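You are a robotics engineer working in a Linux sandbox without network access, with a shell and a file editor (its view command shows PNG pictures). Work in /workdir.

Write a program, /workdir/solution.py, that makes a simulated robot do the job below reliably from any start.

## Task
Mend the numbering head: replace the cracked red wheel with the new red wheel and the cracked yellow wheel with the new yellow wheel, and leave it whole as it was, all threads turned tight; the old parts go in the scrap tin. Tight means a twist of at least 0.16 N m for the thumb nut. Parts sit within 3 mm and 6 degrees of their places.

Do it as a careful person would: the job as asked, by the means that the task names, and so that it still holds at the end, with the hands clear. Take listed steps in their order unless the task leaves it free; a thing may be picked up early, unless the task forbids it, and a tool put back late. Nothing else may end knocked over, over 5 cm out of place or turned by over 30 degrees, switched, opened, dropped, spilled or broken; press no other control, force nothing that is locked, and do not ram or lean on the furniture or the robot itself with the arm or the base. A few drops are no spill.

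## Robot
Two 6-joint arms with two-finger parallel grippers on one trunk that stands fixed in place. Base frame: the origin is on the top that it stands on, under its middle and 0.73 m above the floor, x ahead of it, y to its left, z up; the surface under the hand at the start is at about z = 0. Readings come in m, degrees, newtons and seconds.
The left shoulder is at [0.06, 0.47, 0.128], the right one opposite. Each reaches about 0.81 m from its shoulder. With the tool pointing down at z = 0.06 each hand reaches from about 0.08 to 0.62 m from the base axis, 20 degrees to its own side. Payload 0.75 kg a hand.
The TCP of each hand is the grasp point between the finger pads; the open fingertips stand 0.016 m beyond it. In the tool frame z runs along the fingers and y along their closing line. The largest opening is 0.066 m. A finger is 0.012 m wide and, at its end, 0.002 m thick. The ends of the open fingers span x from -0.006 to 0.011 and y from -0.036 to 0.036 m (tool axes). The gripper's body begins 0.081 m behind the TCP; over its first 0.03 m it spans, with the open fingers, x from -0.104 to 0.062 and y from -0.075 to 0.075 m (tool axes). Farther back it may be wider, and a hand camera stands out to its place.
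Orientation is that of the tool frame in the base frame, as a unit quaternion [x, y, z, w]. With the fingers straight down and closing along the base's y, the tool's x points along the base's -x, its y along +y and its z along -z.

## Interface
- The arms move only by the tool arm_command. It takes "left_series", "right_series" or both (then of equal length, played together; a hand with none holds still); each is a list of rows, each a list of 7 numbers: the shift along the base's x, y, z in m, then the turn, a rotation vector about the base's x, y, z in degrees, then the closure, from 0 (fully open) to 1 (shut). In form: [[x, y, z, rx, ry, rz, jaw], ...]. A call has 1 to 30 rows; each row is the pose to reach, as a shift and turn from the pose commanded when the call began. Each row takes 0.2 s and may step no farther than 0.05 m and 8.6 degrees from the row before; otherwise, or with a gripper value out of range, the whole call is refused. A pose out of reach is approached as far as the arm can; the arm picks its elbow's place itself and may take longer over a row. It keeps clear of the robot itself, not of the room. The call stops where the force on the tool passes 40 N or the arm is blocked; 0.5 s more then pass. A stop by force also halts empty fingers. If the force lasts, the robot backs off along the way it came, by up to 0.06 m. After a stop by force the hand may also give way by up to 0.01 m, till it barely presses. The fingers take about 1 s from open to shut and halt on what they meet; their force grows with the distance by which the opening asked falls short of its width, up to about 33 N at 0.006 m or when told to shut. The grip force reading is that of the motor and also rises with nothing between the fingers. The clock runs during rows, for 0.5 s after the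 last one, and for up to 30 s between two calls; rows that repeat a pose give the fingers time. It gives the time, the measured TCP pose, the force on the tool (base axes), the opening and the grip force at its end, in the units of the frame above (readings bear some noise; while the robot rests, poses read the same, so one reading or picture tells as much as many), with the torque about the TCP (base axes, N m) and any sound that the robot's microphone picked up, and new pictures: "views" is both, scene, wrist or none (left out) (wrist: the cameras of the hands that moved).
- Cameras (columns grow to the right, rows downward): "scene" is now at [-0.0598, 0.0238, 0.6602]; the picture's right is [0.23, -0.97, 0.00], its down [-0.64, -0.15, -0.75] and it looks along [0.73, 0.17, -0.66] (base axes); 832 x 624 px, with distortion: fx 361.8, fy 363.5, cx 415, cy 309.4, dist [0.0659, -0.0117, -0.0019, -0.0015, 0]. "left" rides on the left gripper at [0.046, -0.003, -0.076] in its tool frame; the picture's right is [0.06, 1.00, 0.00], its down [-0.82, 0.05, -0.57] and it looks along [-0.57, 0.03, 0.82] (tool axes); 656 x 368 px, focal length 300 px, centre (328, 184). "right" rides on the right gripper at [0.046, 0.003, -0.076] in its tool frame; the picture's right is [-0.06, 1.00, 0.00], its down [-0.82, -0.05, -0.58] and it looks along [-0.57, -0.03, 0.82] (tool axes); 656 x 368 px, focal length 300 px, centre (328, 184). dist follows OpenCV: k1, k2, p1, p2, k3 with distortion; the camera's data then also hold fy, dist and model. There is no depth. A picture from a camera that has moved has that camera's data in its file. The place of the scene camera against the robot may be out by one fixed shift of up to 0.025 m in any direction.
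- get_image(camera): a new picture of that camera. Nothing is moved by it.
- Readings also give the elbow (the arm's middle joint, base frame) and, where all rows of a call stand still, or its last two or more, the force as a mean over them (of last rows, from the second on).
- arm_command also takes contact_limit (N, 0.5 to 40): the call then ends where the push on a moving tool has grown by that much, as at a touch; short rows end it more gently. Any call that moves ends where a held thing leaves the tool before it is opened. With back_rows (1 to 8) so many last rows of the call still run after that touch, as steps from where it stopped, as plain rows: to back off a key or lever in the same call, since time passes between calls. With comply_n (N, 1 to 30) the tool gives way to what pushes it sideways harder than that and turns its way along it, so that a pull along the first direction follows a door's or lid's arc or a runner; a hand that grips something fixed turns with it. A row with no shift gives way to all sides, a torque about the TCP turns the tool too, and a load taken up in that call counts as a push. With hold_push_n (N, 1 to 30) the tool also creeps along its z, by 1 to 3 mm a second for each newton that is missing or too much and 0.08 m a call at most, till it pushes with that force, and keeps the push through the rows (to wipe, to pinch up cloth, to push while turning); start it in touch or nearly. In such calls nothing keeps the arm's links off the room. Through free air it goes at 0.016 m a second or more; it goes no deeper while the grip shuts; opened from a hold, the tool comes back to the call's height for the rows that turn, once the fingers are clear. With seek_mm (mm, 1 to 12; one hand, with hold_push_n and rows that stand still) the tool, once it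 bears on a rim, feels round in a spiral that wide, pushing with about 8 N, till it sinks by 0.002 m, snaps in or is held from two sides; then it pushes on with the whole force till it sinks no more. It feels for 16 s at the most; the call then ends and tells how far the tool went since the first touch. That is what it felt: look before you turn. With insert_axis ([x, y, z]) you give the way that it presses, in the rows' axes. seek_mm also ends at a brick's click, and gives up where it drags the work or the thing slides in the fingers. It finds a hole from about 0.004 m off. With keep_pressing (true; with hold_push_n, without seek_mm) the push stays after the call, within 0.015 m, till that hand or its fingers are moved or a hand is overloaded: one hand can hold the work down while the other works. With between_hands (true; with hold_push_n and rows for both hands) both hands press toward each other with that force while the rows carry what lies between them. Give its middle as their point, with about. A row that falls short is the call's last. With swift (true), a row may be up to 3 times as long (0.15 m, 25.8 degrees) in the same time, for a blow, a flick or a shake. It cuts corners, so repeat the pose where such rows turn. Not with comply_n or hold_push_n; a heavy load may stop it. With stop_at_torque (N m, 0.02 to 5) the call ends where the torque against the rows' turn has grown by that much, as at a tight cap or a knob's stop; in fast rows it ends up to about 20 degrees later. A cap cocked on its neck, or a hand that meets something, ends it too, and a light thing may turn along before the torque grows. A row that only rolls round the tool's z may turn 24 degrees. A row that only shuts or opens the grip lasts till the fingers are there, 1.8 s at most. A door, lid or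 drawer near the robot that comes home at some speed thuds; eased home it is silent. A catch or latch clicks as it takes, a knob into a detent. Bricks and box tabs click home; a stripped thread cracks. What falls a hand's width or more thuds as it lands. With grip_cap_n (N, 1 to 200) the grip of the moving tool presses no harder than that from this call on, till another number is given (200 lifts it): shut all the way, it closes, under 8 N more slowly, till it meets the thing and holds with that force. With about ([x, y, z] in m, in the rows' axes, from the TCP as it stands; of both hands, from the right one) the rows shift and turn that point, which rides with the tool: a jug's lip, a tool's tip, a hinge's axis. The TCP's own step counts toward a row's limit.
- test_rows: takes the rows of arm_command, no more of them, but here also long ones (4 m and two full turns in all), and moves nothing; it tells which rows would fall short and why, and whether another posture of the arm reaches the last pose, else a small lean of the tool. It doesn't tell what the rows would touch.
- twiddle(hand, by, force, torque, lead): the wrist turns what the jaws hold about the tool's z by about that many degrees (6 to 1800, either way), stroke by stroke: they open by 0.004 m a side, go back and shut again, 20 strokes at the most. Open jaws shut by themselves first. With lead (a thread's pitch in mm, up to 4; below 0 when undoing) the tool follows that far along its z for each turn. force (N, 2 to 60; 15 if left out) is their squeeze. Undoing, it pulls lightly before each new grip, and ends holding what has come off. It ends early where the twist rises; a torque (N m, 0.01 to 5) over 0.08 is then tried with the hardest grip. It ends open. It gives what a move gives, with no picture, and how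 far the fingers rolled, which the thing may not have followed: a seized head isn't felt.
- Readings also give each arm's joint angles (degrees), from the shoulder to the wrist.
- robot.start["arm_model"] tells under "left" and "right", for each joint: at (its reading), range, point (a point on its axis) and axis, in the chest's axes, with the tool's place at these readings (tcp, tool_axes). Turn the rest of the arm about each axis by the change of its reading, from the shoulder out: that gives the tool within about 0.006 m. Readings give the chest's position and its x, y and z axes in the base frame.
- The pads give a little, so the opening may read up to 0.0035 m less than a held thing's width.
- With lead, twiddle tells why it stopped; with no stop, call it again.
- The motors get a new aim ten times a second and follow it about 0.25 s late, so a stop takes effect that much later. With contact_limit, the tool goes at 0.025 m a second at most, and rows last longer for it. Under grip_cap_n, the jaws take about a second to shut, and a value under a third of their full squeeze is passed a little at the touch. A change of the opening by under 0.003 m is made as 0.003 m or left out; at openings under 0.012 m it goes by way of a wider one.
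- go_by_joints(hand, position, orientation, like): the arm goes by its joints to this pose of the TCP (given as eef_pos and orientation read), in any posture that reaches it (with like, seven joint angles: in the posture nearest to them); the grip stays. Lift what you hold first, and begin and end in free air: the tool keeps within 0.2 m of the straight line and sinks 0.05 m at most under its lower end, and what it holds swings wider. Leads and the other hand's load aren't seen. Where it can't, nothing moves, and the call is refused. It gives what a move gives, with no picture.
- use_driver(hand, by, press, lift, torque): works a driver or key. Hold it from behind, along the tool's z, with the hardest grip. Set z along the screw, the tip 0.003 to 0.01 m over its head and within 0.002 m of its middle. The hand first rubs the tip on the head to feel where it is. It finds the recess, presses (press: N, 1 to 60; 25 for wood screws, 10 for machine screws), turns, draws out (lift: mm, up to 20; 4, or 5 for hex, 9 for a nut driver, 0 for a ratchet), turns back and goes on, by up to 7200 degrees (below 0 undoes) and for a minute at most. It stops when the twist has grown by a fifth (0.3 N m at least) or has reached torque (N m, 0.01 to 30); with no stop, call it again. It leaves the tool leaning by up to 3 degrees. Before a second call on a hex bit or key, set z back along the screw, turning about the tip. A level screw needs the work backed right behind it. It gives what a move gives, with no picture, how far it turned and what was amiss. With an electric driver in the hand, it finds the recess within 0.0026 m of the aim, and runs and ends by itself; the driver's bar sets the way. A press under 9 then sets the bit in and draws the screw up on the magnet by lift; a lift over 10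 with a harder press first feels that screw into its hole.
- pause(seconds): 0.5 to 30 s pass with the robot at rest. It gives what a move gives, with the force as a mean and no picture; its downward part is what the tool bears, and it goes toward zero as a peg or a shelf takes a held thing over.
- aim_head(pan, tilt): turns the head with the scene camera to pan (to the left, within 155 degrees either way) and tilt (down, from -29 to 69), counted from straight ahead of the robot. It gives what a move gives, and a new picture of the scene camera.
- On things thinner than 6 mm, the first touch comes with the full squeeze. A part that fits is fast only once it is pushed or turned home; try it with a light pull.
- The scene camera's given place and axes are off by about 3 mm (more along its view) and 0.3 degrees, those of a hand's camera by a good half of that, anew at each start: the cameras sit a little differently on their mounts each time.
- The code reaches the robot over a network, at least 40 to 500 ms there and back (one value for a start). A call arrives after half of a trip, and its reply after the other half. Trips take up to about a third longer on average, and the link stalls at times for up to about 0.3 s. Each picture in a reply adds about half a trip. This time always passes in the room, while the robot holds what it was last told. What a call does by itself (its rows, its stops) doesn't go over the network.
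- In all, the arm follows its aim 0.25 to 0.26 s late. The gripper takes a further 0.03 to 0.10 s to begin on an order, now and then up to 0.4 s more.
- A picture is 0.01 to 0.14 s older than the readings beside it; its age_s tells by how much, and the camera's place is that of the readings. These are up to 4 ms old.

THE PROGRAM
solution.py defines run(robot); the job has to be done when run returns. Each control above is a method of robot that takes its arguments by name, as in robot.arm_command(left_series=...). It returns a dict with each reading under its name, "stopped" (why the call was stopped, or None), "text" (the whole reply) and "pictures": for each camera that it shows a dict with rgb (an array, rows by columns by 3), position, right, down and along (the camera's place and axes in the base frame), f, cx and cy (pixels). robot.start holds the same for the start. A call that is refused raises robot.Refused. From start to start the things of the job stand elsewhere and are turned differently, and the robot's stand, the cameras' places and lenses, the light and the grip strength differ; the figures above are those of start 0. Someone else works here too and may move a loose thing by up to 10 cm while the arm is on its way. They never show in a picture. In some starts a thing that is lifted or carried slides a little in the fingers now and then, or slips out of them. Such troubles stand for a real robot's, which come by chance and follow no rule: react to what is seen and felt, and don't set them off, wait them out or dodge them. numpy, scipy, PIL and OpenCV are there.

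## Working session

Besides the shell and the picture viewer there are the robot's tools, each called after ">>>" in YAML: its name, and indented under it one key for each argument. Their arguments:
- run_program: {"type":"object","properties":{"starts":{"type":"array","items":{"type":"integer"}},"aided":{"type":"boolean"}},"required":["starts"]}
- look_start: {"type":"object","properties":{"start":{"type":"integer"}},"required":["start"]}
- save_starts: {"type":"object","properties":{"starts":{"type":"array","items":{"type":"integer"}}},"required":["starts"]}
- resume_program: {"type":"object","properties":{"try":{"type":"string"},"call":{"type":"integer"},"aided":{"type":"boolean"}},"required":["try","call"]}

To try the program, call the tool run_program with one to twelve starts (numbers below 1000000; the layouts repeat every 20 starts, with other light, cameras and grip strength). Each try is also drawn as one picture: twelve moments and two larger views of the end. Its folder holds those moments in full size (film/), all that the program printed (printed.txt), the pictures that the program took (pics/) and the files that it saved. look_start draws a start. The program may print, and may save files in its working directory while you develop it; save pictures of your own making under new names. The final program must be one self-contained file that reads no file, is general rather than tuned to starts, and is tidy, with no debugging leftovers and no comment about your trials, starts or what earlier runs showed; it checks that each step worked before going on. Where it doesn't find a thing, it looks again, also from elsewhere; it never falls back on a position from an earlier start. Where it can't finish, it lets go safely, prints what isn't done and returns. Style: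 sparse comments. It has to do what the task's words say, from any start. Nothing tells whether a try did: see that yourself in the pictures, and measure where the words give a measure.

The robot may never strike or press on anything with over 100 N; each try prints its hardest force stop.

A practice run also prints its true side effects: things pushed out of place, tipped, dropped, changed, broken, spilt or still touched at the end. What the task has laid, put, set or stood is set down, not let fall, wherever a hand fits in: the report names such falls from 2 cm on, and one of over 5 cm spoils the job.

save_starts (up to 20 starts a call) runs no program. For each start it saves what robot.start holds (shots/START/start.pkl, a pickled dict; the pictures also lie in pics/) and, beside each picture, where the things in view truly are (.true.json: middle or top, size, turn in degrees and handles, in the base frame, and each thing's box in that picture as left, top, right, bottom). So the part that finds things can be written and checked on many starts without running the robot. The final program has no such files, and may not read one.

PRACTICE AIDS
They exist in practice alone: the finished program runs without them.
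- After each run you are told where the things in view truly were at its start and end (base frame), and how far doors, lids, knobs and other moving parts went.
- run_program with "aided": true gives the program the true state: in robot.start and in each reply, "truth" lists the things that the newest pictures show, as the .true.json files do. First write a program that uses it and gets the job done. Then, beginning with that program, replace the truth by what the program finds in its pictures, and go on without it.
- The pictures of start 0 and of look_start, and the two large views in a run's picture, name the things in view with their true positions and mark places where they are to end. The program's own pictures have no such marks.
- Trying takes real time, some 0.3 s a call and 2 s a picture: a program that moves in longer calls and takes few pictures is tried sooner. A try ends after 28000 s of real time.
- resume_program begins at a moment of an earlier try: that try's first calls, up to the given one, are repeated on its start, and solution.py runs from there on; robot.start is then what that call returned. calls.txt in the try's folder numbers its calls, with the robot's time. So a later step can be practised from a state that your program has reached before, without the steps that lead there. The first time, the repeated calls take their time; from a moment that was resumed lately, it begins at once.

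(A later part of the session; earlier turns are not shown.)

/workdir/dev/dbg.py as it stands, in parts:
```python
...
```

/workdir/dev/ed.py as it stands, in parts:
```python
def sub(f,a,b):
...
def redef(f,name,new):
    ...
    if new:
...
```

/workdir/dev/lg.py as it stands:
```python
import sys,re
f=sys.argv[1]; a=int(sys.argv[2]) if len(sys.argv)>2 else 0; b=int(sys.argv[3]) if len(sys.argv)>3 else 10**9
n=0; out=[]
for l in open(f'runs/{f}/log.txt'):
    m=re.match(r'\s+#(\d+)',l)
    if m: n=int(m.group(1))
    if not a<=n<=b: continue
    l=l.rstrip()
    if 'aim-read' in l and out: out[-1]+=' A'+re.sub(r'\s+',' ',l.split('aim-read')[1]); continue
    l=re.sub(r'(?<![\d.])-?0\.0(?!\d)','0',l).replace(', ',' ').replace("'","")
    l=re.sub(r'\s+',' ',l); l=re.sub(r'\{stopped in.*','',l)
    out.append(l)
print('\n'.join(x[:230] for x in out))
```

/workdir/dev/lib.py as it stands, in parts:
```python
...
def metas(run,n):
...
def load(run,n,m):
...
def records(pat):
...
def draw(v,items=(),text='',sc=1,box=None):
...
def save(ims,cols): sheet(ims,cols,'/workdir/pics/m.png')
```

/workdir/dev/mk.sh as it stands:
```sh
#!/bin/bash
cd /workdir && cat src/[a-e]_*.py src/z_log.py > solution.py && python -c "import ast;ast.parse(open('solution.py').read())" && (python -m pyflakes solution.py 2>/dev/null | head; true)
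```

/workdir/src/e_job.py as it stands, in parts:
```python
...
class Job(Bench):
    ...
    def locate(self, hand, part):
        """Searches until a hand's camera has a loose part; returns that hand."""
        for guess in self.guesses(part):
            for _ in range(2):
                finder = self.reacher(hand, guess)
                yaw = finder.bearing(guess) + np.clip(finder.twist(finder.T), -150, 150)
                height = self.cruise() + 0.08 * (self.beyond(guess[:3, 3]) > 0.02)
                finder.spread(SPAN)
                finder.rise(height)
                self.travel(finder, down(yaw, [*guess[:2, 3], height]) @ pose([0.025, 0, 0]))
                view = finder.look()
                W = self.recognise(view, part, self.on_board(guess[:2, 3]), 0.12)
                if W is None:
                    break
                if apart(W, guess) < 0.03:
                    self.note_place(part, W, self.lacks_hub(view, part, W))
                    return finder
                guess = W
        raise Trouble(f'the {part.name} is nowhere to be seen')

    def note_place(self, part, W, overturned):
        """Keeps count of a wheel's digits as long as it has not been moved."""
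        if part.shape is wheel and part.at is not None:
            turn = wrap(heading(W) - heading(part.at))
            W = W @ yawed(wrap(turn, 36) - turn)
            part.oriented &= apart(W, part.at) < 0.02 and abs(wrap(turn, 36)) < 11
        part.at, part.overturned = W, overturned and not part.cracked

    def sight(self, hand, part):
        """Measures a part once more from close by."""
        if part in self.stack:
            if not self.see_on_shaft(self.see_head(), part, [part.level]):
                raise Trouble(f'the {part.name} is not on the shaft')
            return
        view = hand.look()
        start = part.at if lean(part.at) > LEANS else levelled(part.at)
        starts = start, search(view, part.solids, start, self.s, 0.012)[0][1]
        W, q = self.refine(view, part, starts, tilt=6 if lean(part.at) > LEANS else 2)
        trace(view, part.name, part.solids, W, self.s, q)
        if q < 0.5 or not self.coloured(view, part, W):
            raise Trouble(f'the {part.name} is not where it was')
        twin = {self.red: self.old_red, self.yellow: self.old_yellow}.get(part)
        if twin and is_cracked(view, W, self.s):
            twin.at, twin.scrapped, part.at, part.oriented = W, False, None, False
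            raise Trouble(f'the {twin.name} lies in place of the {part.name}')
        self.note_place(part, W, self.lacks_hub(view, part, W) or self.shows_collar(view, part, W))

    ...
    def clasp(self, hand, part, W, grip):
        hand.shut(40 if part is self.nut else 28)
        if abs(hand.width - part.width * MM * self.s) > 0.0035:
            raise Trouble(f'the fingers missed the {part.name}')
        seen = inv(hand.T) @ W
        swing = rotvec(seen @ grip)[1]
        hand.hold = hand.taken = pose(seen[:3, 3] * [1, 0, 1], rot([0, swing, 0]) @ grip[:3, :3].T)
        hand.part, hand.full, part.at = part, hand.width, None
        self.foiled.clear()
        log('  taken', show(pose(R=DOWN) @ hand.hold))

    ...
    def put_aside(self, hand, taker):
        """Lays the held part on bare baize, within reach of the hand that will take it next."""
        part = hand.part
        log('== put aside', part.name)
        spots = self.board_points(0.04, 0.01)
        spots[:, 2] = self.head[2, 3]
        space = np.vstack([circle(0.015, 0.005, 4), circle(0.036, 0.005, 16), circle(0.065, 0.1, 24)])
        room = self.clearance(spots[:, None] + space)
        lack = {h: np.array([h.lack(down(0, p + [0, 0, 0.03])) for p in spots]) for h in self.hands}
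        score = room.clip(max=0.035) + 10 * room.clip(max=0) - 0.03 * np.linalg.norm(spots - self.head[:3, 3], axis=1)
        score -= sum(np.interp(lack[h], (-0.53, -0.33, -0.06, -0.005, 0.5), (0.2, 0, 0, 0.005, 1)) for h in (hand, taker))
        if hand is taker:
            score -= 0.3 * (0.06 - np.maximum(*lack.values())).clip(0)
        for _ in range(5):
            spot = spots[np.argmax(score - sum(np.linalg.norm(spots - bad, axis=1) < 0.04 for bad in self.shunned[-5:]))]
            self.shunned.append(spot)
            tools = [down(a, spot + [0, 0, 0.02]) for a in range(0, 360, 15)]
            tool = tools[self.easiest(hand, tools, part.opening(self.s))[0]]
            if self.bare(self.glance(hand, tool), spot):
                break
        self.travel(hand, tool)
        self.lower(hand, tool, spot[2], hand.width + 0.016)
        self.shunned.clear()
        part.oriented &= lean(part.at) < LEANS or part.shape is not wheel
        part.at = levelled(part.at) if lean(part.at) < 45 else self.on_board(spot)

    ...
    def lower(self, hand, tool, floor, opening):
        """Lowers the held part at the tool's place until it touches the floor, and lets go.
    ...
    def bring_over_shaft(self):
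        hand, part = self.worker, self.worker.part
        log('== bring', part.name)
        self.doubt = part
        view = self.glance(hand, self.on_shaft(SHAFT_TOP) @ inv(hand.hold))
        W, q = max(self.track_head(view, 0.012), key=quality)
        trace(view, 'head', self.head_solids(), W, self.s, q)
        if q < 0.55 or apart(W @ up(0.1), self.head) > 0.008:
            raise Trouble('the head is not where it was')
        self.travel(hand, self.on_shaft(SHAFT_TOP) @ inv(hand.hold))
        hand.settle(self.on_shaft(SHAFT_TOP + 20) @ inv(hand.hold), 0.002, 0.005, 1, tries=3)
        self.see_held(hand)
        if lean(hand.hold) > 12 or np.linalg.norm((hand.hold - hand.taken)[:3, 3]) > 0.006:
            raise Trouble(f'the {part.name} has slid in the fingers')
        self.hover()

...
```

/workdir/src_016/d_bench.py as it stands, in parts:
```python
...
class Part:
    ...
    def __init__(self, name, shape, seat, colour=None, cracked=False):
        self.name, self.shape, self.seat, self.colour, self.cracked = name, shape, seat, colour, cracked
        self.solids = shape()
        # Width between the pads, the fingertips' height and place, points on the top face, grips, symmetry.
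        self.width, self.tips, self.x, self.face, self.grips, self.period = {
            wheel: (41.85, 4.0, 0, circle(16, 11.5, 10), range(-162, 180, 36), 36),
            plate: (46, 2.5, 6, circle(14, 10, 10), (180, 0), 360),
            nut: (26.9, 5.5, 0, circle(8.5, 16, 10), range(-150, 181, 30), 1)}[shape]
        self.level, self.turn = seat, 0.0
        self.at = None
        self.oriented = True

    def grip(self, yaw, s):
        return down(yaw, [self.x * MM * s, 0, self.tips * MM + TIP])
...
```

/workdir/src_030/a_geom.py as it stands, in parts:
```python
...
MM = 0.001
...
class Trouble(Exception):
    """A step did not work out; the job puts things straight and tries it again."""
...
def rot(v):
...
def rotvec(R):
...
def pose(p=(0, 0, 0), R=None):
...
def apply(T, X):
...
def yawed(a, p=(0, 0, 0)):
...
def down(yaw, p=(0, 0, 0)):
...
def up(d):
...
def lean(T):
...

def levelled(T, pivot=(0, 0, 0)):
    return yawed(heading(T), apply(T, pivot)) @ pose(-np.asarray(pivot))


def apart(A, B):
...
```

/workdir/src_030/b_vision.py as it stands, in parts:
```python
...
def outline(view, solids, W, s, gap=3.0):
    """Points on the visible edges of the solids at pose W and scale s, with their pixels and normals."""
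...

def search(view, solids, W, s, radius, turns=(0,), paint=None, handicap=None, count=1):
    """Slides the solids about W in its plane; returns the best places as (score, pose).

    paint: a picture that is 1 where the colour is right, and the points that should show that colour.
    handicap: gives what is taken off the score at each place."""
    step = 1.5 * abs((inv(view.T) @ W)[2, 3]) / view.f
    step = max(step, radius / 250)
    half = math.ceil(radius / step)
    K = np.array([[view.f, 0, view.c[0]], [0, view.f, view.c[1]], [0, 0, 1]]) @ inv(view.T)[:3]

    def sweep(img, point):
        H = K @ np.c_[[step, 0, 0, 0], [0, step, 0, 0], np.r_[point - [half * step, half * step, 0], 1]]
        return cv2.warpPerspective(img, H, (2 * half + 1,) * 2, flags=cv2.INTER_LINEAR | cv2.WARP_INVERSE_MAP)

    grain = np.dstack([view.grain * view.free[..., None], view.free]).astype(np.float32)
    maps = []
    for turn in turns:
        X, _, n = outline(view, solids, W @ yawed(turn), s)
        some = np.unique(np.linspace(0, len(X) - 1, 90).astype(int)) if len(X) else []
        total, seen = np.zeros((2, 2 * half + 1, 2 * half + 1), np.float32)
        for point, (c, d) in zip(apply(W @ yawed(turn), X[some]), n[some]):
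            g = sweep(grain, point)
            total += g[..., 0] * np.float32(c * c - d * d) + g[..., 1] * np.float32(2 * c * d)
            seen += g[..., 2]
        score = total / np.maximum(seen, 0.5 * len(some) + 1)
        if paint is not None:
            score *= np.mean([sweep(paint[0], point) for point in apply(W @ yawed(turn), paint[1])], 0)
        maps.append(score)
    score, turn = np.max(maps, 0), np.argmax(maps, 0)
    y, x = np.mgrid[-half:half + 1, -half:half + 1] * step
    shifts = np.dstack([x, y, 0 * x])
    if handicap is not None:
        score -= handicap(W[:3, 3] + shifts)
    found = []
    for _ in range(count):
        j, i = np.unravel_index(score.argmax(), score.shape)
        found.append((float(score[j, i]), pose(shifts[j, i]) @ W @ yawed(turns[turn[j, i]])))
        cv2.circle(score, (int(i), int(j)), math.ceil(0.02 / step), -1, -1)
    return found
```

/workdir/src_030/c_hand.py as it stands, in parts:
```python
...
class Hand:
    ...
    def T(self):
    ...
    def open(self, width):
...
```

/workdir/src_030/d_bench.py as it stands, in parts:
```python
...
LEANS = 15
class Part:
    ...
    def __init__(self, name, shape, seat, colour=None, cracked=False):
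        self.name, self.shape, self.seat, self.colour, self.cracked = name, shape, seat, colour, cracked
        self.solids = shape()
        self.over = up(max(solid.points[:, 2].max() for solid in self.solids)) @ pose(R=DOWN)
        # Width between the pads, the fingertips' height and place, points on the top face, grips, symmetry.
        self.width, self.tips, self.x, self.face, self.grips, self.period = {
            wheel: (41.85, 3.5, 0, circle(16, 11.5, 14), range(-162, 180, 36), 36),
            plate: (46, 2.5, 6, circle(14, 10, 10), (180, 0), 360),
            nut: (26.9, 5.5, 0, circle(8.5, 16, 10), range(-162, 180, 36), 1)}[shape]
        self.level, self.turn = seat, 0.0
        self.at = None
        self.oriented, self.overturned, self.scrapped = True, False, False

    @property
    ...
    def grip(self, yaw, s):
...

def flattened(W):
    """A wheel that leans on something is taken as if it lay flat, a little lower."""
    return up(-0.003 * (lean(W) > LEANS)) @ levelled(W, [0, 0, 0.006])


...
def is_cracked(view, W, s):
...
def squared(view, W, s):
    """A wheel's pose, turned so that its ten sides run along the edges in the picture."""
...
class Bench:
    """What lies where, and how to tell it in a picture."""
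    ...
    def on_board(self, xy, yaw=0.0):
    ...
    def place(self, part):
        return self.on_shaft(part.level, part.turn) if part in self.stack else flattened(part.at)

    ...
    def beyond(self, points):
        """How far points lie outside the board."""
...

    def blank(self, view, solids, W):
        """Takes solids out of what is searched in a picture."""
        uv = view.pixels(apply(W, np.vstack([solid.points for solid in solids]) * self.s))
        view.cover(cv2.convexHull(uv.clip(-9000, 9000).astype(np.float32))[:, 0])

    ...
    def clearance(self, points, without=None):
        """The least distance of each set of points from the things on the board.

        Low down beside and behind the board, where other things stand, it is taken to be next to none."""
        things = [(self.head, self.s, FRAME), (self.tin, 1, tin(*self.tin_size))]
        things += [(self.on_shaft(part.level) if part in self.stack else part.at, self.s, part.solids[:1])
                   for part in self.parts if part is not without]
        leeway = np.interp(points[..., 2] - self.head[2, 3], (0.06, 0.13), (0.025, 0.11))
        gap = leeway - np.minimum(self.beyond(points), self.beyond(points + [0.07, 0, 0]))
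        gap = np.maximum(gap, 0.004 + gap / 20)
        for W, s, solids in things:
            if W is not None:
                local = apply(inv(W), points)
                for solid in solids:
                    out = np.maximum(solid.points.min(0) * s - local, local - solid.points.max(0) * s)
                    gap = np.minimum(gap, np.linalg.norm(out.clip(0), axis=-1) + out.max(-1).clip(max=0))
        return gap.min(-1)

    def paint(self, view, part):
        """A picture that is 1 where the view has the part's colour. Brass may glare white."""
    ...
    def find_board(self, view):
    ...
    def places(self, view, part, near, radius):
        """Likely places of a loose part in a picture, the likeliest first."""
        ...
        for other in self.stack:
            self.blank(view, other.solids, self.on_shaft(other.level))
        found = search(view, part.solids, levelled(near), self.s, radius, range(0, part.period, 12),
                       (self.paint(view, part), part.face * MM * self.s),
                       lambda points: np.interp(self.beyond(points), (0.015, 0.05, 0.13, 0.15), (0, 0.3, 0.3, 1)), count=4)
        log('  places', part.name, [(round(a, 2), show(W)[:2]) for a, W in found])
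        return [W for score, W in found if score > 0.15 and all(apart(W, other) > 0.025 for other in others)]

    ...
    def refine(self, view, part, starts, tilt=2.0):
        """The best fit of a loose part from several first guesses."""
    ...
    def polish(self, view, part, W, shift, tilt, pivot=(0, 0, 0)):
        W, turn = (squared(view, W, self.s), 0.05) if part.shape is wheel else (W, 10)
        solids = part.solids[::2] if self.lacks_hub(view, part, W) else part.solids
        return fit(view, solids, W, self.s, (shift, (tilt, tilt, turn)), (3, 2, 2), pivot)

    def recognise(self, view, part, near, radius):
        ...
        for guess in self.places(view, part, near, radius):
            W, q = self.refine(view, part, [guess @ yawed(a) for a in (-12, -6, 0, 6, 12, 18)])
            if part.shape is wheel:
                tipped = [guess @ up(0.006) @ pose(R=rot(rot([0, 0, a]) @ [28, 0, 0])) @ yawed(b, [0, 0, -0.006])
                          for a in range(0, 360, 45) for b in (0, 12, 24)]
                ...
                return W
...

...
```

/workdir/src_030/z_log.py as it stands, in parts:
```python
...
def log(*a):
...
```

```bash
cd /workdir && python dev/lg.py 030_start47 462 484 | cut -c1-170; python - <<'EOF'
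exec(open('/workdir/dev/lib.py').read())
print([(n,m['name']) for r,n,m in records('030_start47') if n>464 and m['name']=='scene'])
EOF
```

```text
 #463 621 L (1r [0 0.9 -17.6 0.1 0 2.6]) > p [285.6 325.7 33.3] z [-1.3 -0.5] y-98.1 F [0.2 0.5 0.6] T-0.04 w38.0/0 A [-1.92 0.99 -6.58] [0.79 0.53 0.16]
 #464 622 L (2r [0 0 0 0 0 0]) > p [285.3 326.3 32.1] z [-1.4 -0.3] y-98.0 F [0.2 0.2 1.0] T0.01 w24.4/33 {grip_cap_n: 40} A [-1.62 0.39 -5.38] [0.62 0.38 0.08]
 taken [-0.1 0 -21.9 -0.2 0 90.0]
== bring thumb nut
 #465 624 L (5r [0 0 149.4 0 0 0]) > p [282.1 327.2 170.8] z [-2.7 0.5] y-98.0 F [0.8 -0.1 -1.9] T-0.02 w24.4/33 A [ 1.58 -0.51 5.36] [-0.21 -0.95 0.01]
 #466 627 L (9r [0 0 0 6.1 -1.1 195.2]) > p [282.2 326.1 177.4] z [-3.8 1.8] y96.6 F [-1.7 -0.1 -0.5] T-0.05 w0/26 stopped in row 9 (left hand): the held thing left the t
TROUBLE the thumb nut slipped from the fingers
===== tighten the thumb nut
 #467 628 L (2r [0 0 0 0 0 0]) > p [282.1 326.1 177.4] z [-3.8 1.8] y96.6 F [-0.8 0.4 -0.2] T0.02 w0/25 A [0.1 0. 0. ] [0. 0. 0.]
 #468 630 L (1r [0 0 0 0 0 0]) > p [282.5 325.8 177.4] z [-3.6 1.7] y96.6 F [0.3 -0.2 0.1] T0.02 w36.0/0 A [-0.3 0.3 0. ] [ 0.15 0.17 -0. ]
 #469 631 L (6r [0 0 0 -7.9 3.8 -119.9]) > p [279.0 326.7 176.2] z [-5.6 2.0] y-23.1 F [-1.2 0.5 -0.5] T0.02 w66.0/0 A [ 3.2 -0.6 1.2] [-0.19 -1.79 -0.59]
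 #470 633 L (4r [63.3 -126.2 -2.7 -2.5 -4.3 -0.5]) > p [347.0 204.2 173.3] z [-1.6 -0.1] y-24.1 F [-1.0 0.8 -0.5] T-0.04 w66.0/0 A [-1.49 -4.28 1.45] [-0.54 -2.08 -0.05]
 see 471 head q0.80 [342.3 201.7 8.4 -0.4 -0.5 -98.3]
 head [341.5 200.8 8.4 0 0 -98.3] skew [ 0.96 -0.81 -0.01]
 see 471 thumb nut q0.17 [341.5 200.7 105.0 0 0 -107.5]
 see 471 end plate q0.79 [341.2 200.9 88.2 0.1 0.1 -98.5]
 on shaft end plate 85.997 -0.25 0.395
===== tighten the thumb nut
 #472 636 L (4r [-89.1 128.1 0.1 0.2 -0.3 9.9]) > p [259.7 323.1 177.3] z [-0.4 -0.5] y-15.1 F [1.2 -0.4 1.4] T0.03 w66.0/0 A [-3.32 4.88 -2.41] [ 0.19 -1.3 0.75]
 places thumb nut [(0.12 [213.9 210.0]) (0.09 [215.1 243.5]) (0.07 [216.3 274.6]) (0.06 [223.4 314.1])]
 #474 637 L (2r [0 0 0 -0.6 0.2 36.3]) > p [257.2 326.0 175.8] z [-0.1 -0.5] y21.4 F [1.6 -1.1 0.3] T-0.04 w66.0/0 A [-0.82 1.98 -0.91] [ 0.16 -1.03 0.58]
 #475 639 L (5r [22.8 143.9 94.2 0.2 1.1 -0.2]) > p [277.3 470.3 267.7] z [-1.5 -0.9] y21.7 F [-1.4 -0.3 -1.9] T0.08 w66.0/0 A [1.88 1.58 1.39] [ 0.73 -1.28 0.15]
 places thumb nut [(0.53 [403.3 -21.6]) (0.28 [562.3 -36.1]) (0.22 [486.4 278.4]) (0.17 [233.4 538.6])]
 #477 641 R go_by_joints > p [281.0 -468.8 275.1] z [-0.3 0] y0.5 F [-1.2 -0.5 -2.4] T-0.01 w66.0/0
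mount right [ 1.76 -0.6 -1.12] 0.759
 #479 645 R (13r [262.5 416.3 -21.7 12.7 -33.8 39.2]) > p [548.0 -56.4 243.1] z [24.4 20.7] y40.2 F [-3.7 -2.9 -2.1] T-0.02 w66.0/0 A [-2.34 3.95 16.14] [ 1.17 -1.58 0.67
 places thumb nut [(0 [442.7 -142.8]) (0 [464.5 -142.8]) (0 [483.3 -133.9]) (0 [453.6 -125.0])]
 #481 649 R (13r [-268.0 -413.7 26.9 -12.0 32.5 -39.1]) > p [281.9 -465.4 282.3] z [1.4 0.2] y0.3 F [-0.1 -0.6 1.2] T-0.01 w66.0/0 A [-4.24 -0.75 3.84] [ 0.03 -0.58 0.23]
 #482 652 L (8r [184.2 -190.8 -94.3 -0.6 -1.0 -24.3]) > p [462.2 282.0 172.4] z [-1.3 -1.0] y-1.8 F [-1.7 2.3 -0.7] T0.02 w66.0/0 A [ 1.14 -0.88 2.43] [ 0.19 -1.95 -0.6 ]
 places thumb nut [(0.18 [491.2 224.8]) (0.17 [491.2 254.6]) (0.15 [491.2 187.8]) (0.14 [491.2 160.4])]
 see 483 thumb nut q0.40 [483.4 230.9 32.5 -0.4 -0.1 -4.5]
 see 483 thumb nut q0.39 [486.3 255.0 23.8 -0.2 0 9.9]
 see 483 thumb nut q0.33 [486.8 191.1 16.8 -0.6 -0.2 0.8]
 #484 655 L (9r [-246.5 239.0 1.0 1.4 0.5 46.6]) > p [219.6 520.0 177.1] z [-0.4 0] y44.0 F [1.2 0.8 0.5] T0.05 w66.0/0 A [-2.78 0.15 -1.23] [ 1.04 -0.42 0.14]
 places thumb nut [(0.17 [311.5 533.8]) (0.13 [279.1 533.8]) (0.12 [243.0 511.0]) (0.12 [217.8 483.4])]
 see 485 thumb nut q0.29 [306.2 532.8 16.6 -0.5 -0.2 -12.8]
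[(476, 'scene'), (511, 'scene'), (544, 'scene'), (575, 'scene'), (605, 'scene'), (642, 'scene')]
```

View /workdir/runs/030_start47/film.png

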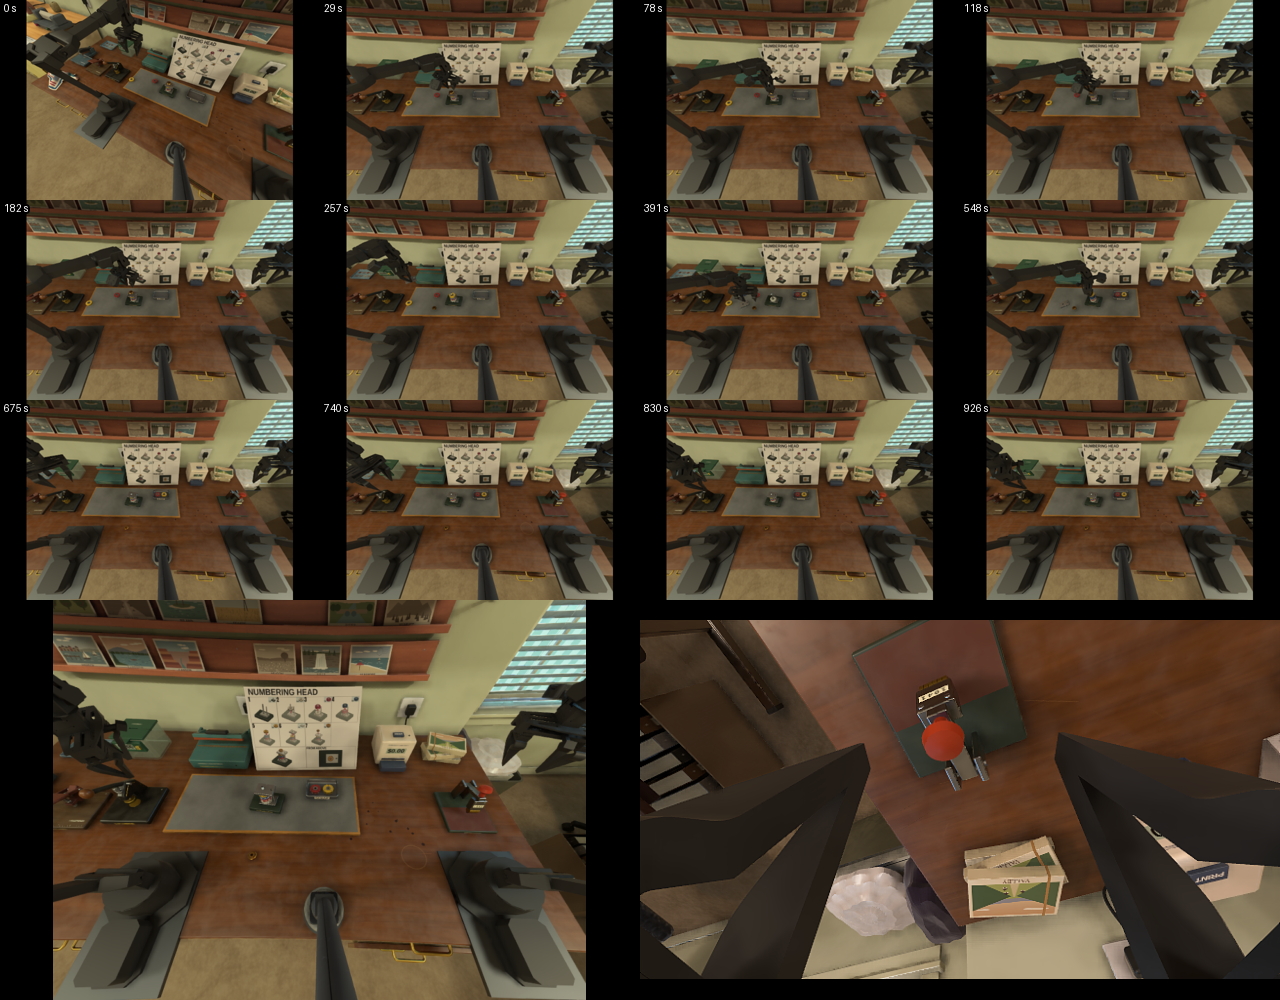

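```bash
cd /workdir && ls runs/030_start47/pics | wc -l; ls runs/030_start47/pics | tail -4; python - <<'EOF'
exec(open('/workdir/dev/lib.py').read())
run='030_start47'
ims=[]
for n in (476,511,642):
    m=metas(run,n)[0]; v=load(run,n,m)
    # ray through the nut
    ims.append(draw(v,text=str(n),sc=5,box=(270,360,350,430)))
uv=np.array([311,398.]); d=v.T[:3,:3]@np.r_[(uv-v.c)/v.f,1]; print(v.T[:3,3]+d*(0.005-v.T[2,3])/d[2])
save(ims,3)
EOF
```

```text
324
716_left.json
716_left.png
719_right.json
719_right.png
[0.15 0.23 0.01]
```

View /workdir/pics/m.png

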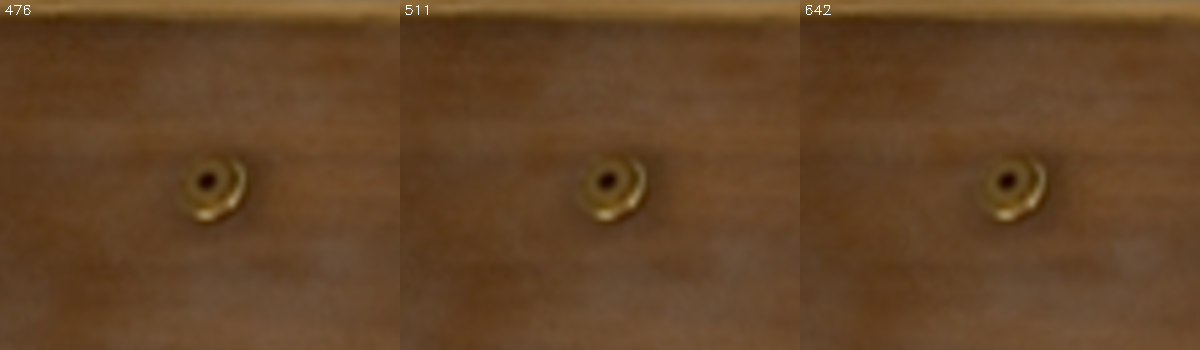

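```bash
cd /workdir && python dev/lg.py 030_start78 30 43 | grep -v "^ see\|^ head" | cut -c1-190; python dev/lg.py 030_start55 439 441 | cut -c1-140;  python dev/lg.py 030_start78 462 464 | cut -c1-140; python dev/vs.py 1 2 - 030_start55 440 030_start78 463
```

```text
 #30 54 L (1r [0 0 0 0 0 0]) > p [304.9 9.5 129.9] z [2.5 -2.6] y94.6 F [-0.1 -0.4 0.6] T-0.04 w38.0/0 A [ 2.79 2.79 19.35] [-0.54 -0.29 0.66]
 #31 56 L (3r [0 0 61.0 0 0 0]) > p [305.4 12.2 186.3] z [2.2 -2.2] y95.0 F [-1.9 2.8 -0.8] T-0.02 w38.0/0 A [ 2.29 0.09 23.96] [-0.93 -0.56 0.25]
== grasp thumb nut left -134.352
 #32 59 L (14r [0 0 0 15.2 -16.9 -312.5]) > p [307.0 10.8 187.8] z [2.1 -1.8] y142.6 F [-0.8 1.0 -0.3] T0.00 w38.0/0 A [ 0.69 1.49 22.46] [-1.28 -0.74 -0.58]
 #33 61 L (1r [-1.5 -0.3 -4.9 0.9 0.3 -0.8]) > p [307.6 10.2 187.4] z [2.3 -1.9] y141.5 F [1.1 0.7 0.6] T0.00 w38.0/0 A [-1.45 1.78 17.97] [-0.3 -0.19 -0.29]
 on shaft thumb nut 98.912 -0.447 0.79
 #35 63 L (2r [-1.6 0.2 -33.4 0.9 0.4 0.2]) > p [307.3 11.6 152.8] z [1.7 -0.6] y141.3 F [1.1 -0.5 0.7] T-0.04 w38.0/0 A [-2.74 0.58 19.17] [-0.69 -0.3 0.02]
 on shaft thumb nut 98.33 -0.277 0.837
 #37 65 L (1r [-1.6 -0.8 -18.1 -0.2 -0.1 0.4]) > p [307.8 10.9 135.8] z [1.8 -0.8] y141.5 F [1.3 -1.2 1.7] T-0.01 w38.0/0 A [-4.89 0.47 18.07] [-0.78 -0.33 0.25]
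 #38 66 L (1r [-2.1 -0.2 -2.0 -0.1 0 0.3]) > p [305.3 11.2 128.1] z [1.6 -0.3] y142.1 F [2.0 -1.7 0.4] T0.00 w38.0/0 A [-4.45 -0.03 23.82] [-1.31 -0.59 -0.12]
 #39 67 L (1r [0.1 -0.5 5.4 -0.5 -0.2 -0.3]) > p [304.1 10.7 125.6] z [1.6 -0.3] y142.1 F [1.2 -3.2 0.5] T0.03 w38.0/0 A [-3.2 0. 31.68] [-1.79 -0.81 -0.39]
 #40 68 L (1r [1.1 0 9.7 -0.5 -0.2 -0.3]) > p [303.3 12.8 129.7] z [1.3 0.3] y141.9 F [0.5 0.1 -1.5] T0.00 w38.0/0 A [-1.32 -2.14 37.32] [-2.86 -1.3 -0.52]
 #41 69 L (1r [1.8 -1.8 3.8 -1.0 -0.5 -0.2]) > p [304.2 9.1 134.2] z [1.6 -0.9] y141.7 F [0.1 -1.5 -0.6] T0.06 w38.0/0 A [-0.46 -0.26 36.67] [-2.65 -1.44 -0.44]
 #42 71 L (2r [0 0 0 0 0 0]) > p [306.8 8.2 139.7] z [2.0 -1.9] y141.8 F [1.8 -2.3 0] T0.03 w0/25 {grip_cap_n: 40} A [-3.06 0.64 31.17] [-1.66 -1.06 -0.54]
TROUBLE the fingers missed the thumb nut
===== take off the thumb nut
 #43 72 L (1r [0 0 0 0 0 0]) > p [306.4 10.0 139.6] z [2.0 -1.5] y141.7 F [0.8 -0.7 -0.4] T0.00 w38.0/0 A [-2.66 -1.16 31.27] [-2.03 -1.05 -0.4 ]
 #439 537 L (5r [0 0 0 -1.2 -1.2 99.4]) > p [277.7 304.8 168.0] z [-1.0 2.3] y90.6 F [-1.0 0.8 -1.1] T-0.01 w24.8/33 A [ 2.36 0.47 -0.5 ] [-
 #440 539 L (5r [130.7 -130.6 -3.6 -0.8 -2.5 1.2]) > p [408.2 176.1 160.1] z [1.1 1.6] y92.8 F [-0.2 2.3 -1.2] T-0.02 w24.8/33 A [ 2.57 -1.4
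 held [-0.1 0.1 -20.0 -0.2 0 173.6] loose q0.83 [-0.3 0.2 -19.9 0.7 -0.5 173.4]
 see 441 held thumb nut q0.83 [408.0 176.1 140.1 0.4 -0.2 -93.6]
 see 441 head q0.79 [316.1 180.8 -1.1 -0.5 -0.7 -93.8]
TROUBLE the head is not where it was
===== tighten the thumb nut
 #462 710 L (6r [0 0 155.5 0 0 0]) > p [212.8 163.3 179.9] z [1.3 1.1] y-89.5 F [-0.2 0.8 -2.1] T0.01 w44.0/25 A [-0.31 -0.13 0.77] [-3.27 -
 #463 712 L (5r [2.8 -167.8 2.0 -1.6 -0.6 5.5]) > p [215.7 -4.4 187.2] z [2.4 -0.6] y-83.8 F [-0.6 3.3 -2.3] T-0.02 w44.0/26 A [-0.39 -0.2 -
 held [-4.6 0 -20.1 -0.5 0 0.2] loose q0.81 [-4.5 0 -20.4 -1.1 -0.1 0.2]
 see 464 held end plate q0.80 [215.4 0.3 167.1 -0.6 0.2 -83.7]
 see 464 head q0.73 [301.4 16.9 16.7 -0.3 -0.1 -83.5]
TROUBLE the head is not where it was
===== put on the end plate[ WARN:0@0.015] global loadsave.cpp:275 findDecoder imread_('/workdir/runs/030_start55/v/0440.png'): can't open/read file: check file path/integrity
Traceback (most recent call last):
  File "/workdir/dev/vs.py", line 26, in <module>
    if a.isdigit(): ims.append(draw(run,int(a),box,sc))
                               ~~~~^^^^^^^^^^^^^^^^^^^
  File "/workdir/dev/vs.py", line 10, in draw
    im=cv2.imread(f'/workdir/runs/{run}/v/{n:04d}.png')[...,::-1]
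       ~~~~~~~~~~~~~~~~~~~~~~~~~~~~~~~~~~~~~~~~~~~~~~~~^^^^^^^^^^
TypeError: 'NoneType' object is not subscriptable
```

View /workdir/pics/m.png

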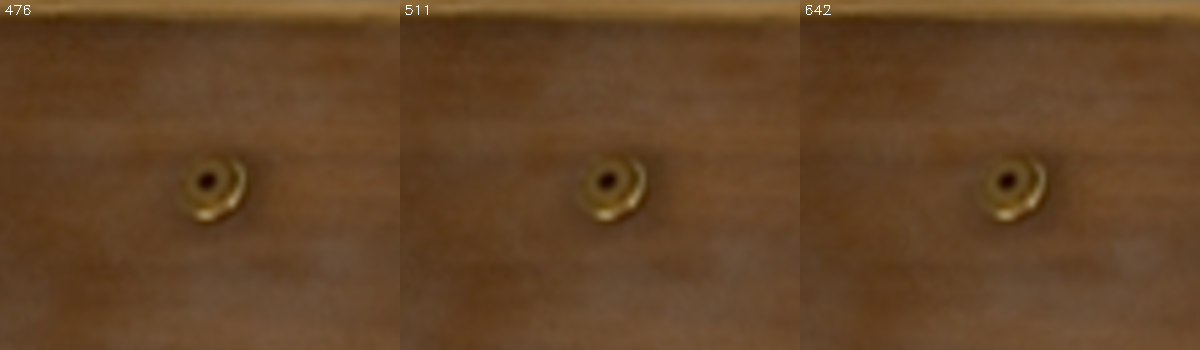

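```bash
cd /workdir && python - <<'EOF'
import re,glob,numpy as np
R=[]
for d in sorted(glob.glob('runs/02[19]_start*')+glob.glob('runs/030_start*')):
    head=None; br=False
    for l in open(d+'/log.txt'):
        m=re.match(r'\s+head \[(.*?)\]',l)
        if m: head=np.array(eval(m.group(1)))
        if l.startswith('=='): br='bring' in l
        m=re.match(r'\s+see \d+ head q(\S+) \[(.*?)\]',l)
        if m and br:
            w=np.array(eval(m.group(2))); top=w[:2]+np.radians(w[3:5])*100
            R.append((np.linalg.norm(top-head[:2]),float(m.group(1)),abs(w[5]-head[5]),d)); br=False
R.sort()
print(len(R),[ (round(r[0],1),r[1],round(r[2],1),r[3][5:]) for r in R[-10:]]); print(sorted(r[1] for r in R)[:6], np.round(sorted(r[2] for r in R)[-6:],1))
EOF
```

```text
149 [(np.float64(6.5), 0.78, np.float64(0.4), '029_start30'), (np.float64(6.5), 0.69, np.float64(1.8), '021_start58'), (np.float64(6.6), 0.8, np.float64(1.3), '030_start55'), (np.float64(6.7), 0.77, np.float64(0.2), '030_start50'), (np.float64(6.9), 0.76, np.float64(0.1), '029_start35'), (np.float64(7.0), 0.75, np.float64(0.2), '030_start78'), (np.float64(7.2), 0.79, np.float64(0.0), '030_start55'), (np.float64(7.6), 0.77, np.float64(0.7), '030_start55'), (np.float64(8.3), 0.73, np.float64(0.5), '030_start78'), (np.float64(8.7), 0.79, np.float64(0.6), '030_start55')]
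[0.61, 0.62, 0.62, 0.64, 0.65, 0.65] [1.2 1.2 1.3 1.5 1.5 1.8]
```

```bash
cd /workdir && cat > /tmp/e3.py <<'EOF'
exec(open('dev/ed.py').read())
sub('e', "apart(W @ up(0.1), self.head) > 0.008", "apart(W @ up(0.1), self.head) > 0.013")
# stances
sub('a', '''def levelled(T''', '''def swing(H):
    """How far a part in the tool's frame is turned from flat about the fingers' closing line."""
    return math.degrees(math.atan2(-H[0, 2], -H[2, 2]))


def levelled(T''')
sub('b', "turns=(0,), paint=None, handicap=None, count=1):", "turns=(0,), paint=None, handicap=None, count=1, stance=pose()):")
sub('b', '''    handicap: gives what is taken off the score at each place."""''', '''    handicap: gives what is taken off the score at each place. stance: how the solids rest on the plane."""''')
sub('b', '''    maps = []
    for turn in turns:
        X, _, n = outline(view, solids, W @ yawed(turn), s)''', '''    maps, poses = [], [W @ yawed(turn) @ stance for turn in turns]
    for T in poses:
        X, _, n = outline(view, solids, T, s)''')
sub('b', "zip(apply(W @ yawed(turn), X[some]), n[some])", "zip(apply(T, X[some]), n[some])")
sub('b', "apply(W @ yawed(turn), paint[1])", "apply(T, paint[1])")
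sub('b', "pose(shifts[j, i]) @ W @ yawed(turns[turn[j, i]])", "pose(shifts[j, i]) @ poses[turn[j, i]]")
sub('d', "        self.oriented, self.overturned, self.scrapped = True, False, False\n", "        self.oriented = True\n        self.overturned = self.on_rim = self.scrapped = False\n")
redef('d', 'flattened', '''
def flattened(part):
    """A part that leans on something or stands on its rim is taken as if it lay flat, a little lower."""
    W = up(-0.003 * (lean(part.at) > LEANS)) @ levelled(part.at, [0, 0, 0.006])
    return yawed(math.degrees(math.atan2(part.at[1, 2], part.at[0, 2])) + 18, W[:3, 3]) if part.on_rim else W
''')
sub('d', "else flattened(part.at)", "else flattened(part)")
sub('d', '''    def blank(self, view, solids, W):''', '''    def astray(self, points):
        """How far points lie outside the board and the bare table between it and the robot."""
        return np.minimum(self.beyond(points), self.beyond(points + [0.15, 0, 0]))

    def blank(self, view, solids, W):''')
sub('d', "gap = leeway - np.minimum(self.beyond(points), self.beyond(points + [0.07, 0, 0]))", "gap = leeway - self.astray(points)")
sub('d', '''        found = search(view, part.solids, levelled(near), self.s, radius, range(0, part.period, 12),
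                       (self.paint(view, part), part.face * MM * self.s),
                       lambda points: np.interp(self.beyond(points), (0.015, 0.05, 0.13, 0.15), (0, 0.3, 0.3, 1)), count=4)
''', '''        turns, stance = range(0, part.period, 12), pose()
        if part.on_rim:
            turns, stance = range(0, 360, 15), pose([-0.008, 0, part.width * MM * self.s / 2], rot([0, 90, 0]))
        found = search(view, part.solids, levelled(near), self.s, radius, turns, (self.paint(view, part), part.face * MM * self.s),
                       lambda points: np.interp(self.astray(points), (0.015, 0.05, 0.13, 0.15), (0, 0.3, 0.3, 1)), 4, stance)
''')
sub('d', '''        W, turn = (squared(view, W, self.s), 0.05) if part.shape is wheel else (W, 10)
''', '''        W, turn = (squared(view, W, self.s), 0.05) if part.shape is wheel and not part.on_rim else (W, 10)
''')
sub('d', '''            W, q = self.refine(view, part, [guess @ yawed(a) for a in (-12, -6, 0, 6, 12, 18)])
            if part.shape is wheel:
''', '''            W, q = self.refine(view, part, [guess @ yawed(a) for a in (-12, -6, 0, 6, 12, 18)], 6 if part.on_rim else 2)
            if part.shape is wheel and not part.on_rim:
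''')
sub('e', '''        raise Trouble(f'the {part.name} is nowhere to be seen')''', '''        part.on_rim = not part.on_rim and part.shape is not plate
        raise Trouble(f'the {part.name} is nowhere to be seen')''')
sub('e', "overturned and not part.cracked\n", "overturned and not part.cracked and not part.on_rim\n")
sub('e', "if twin and is_cracked(view, W, self.s):", "if twin and not part.on_rim and is_cracked(view, W, self.s):")
sub('e', '''        swing = rotvec(seen @ grip)[1]
        hand.hold = hand.taken = pose(seen[:3, 3] * [1, 0, 1], rot([0, swing, 0]) @ grip[:3, :3].T)
        hand.part, hand.full, part.at = part, hand.width, None
''', '''        hand.hold = hand.taken = pose(seen[:3, 3] * [1, 0, 1], rot([0, swing(seen), 0]) @ grip[:3, :3].T)
        hand.part, hand.full, part.at, part.on_rim = part, hand.width, None, False
''')
sub('e', '''        for _ in range(5):
            spot = spots''', '''        righting = pose(R=rot([0, -np.clip(swing(hand.hold), -38, 38) * (lean(hand.hold) > 35), 0]))
        for _ in range(5):
            spot = spots''')
sub('e', "tools = [down(a, spot + [0, 0, 0.02]) for a in range(0, 360, 15)]", "tools = [down(a, spot + [0, 0, 0.02]) @ righting for a in range(0, 360, 15)]")
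EOF
python /tmp/e3.py && dev/mk.sh && python - <<'EOF'
exec(open('/workdir/dev/lib.py').read())
import re
def bench(run):
    B=Bench()
    sc=[(n,m) for r,n,m in records(run) if m['name']=='scene']
    v=load(run,*sc[1]); B.find_board(v)
    h=[m for r,n,m in records(run) if m['name']=='head'][4]; B.s=h['s']; B.head=levelled(h['W']); B.board[2,3]=B.head[2,3]
    return B,sc
B,sc=bench('030_start47')
def log(*a): print(*a)
for n,m in sc[-6:-4]:
    v=load('030_start47',n,m); v.free[:]=1; B.stack=B.stack[:5]
    B.places(v,B.nut,B.on_board(B.board[:2,3]),0.5)
EOF
```

```text
  places thumb nut [(0.52, [401.6, -20.9]), (0.43, [141.2, 217.8]), (0.28, [564.3, -39.0]), (0.22, [484.8, 279.2])]
  places thumb nut [(0.53, [401.6, -20.9]), (0.44, [141.2, 217.8]), (0.28, [564.3, -39.0]), (0.22, [184.6, 268.4])]
```

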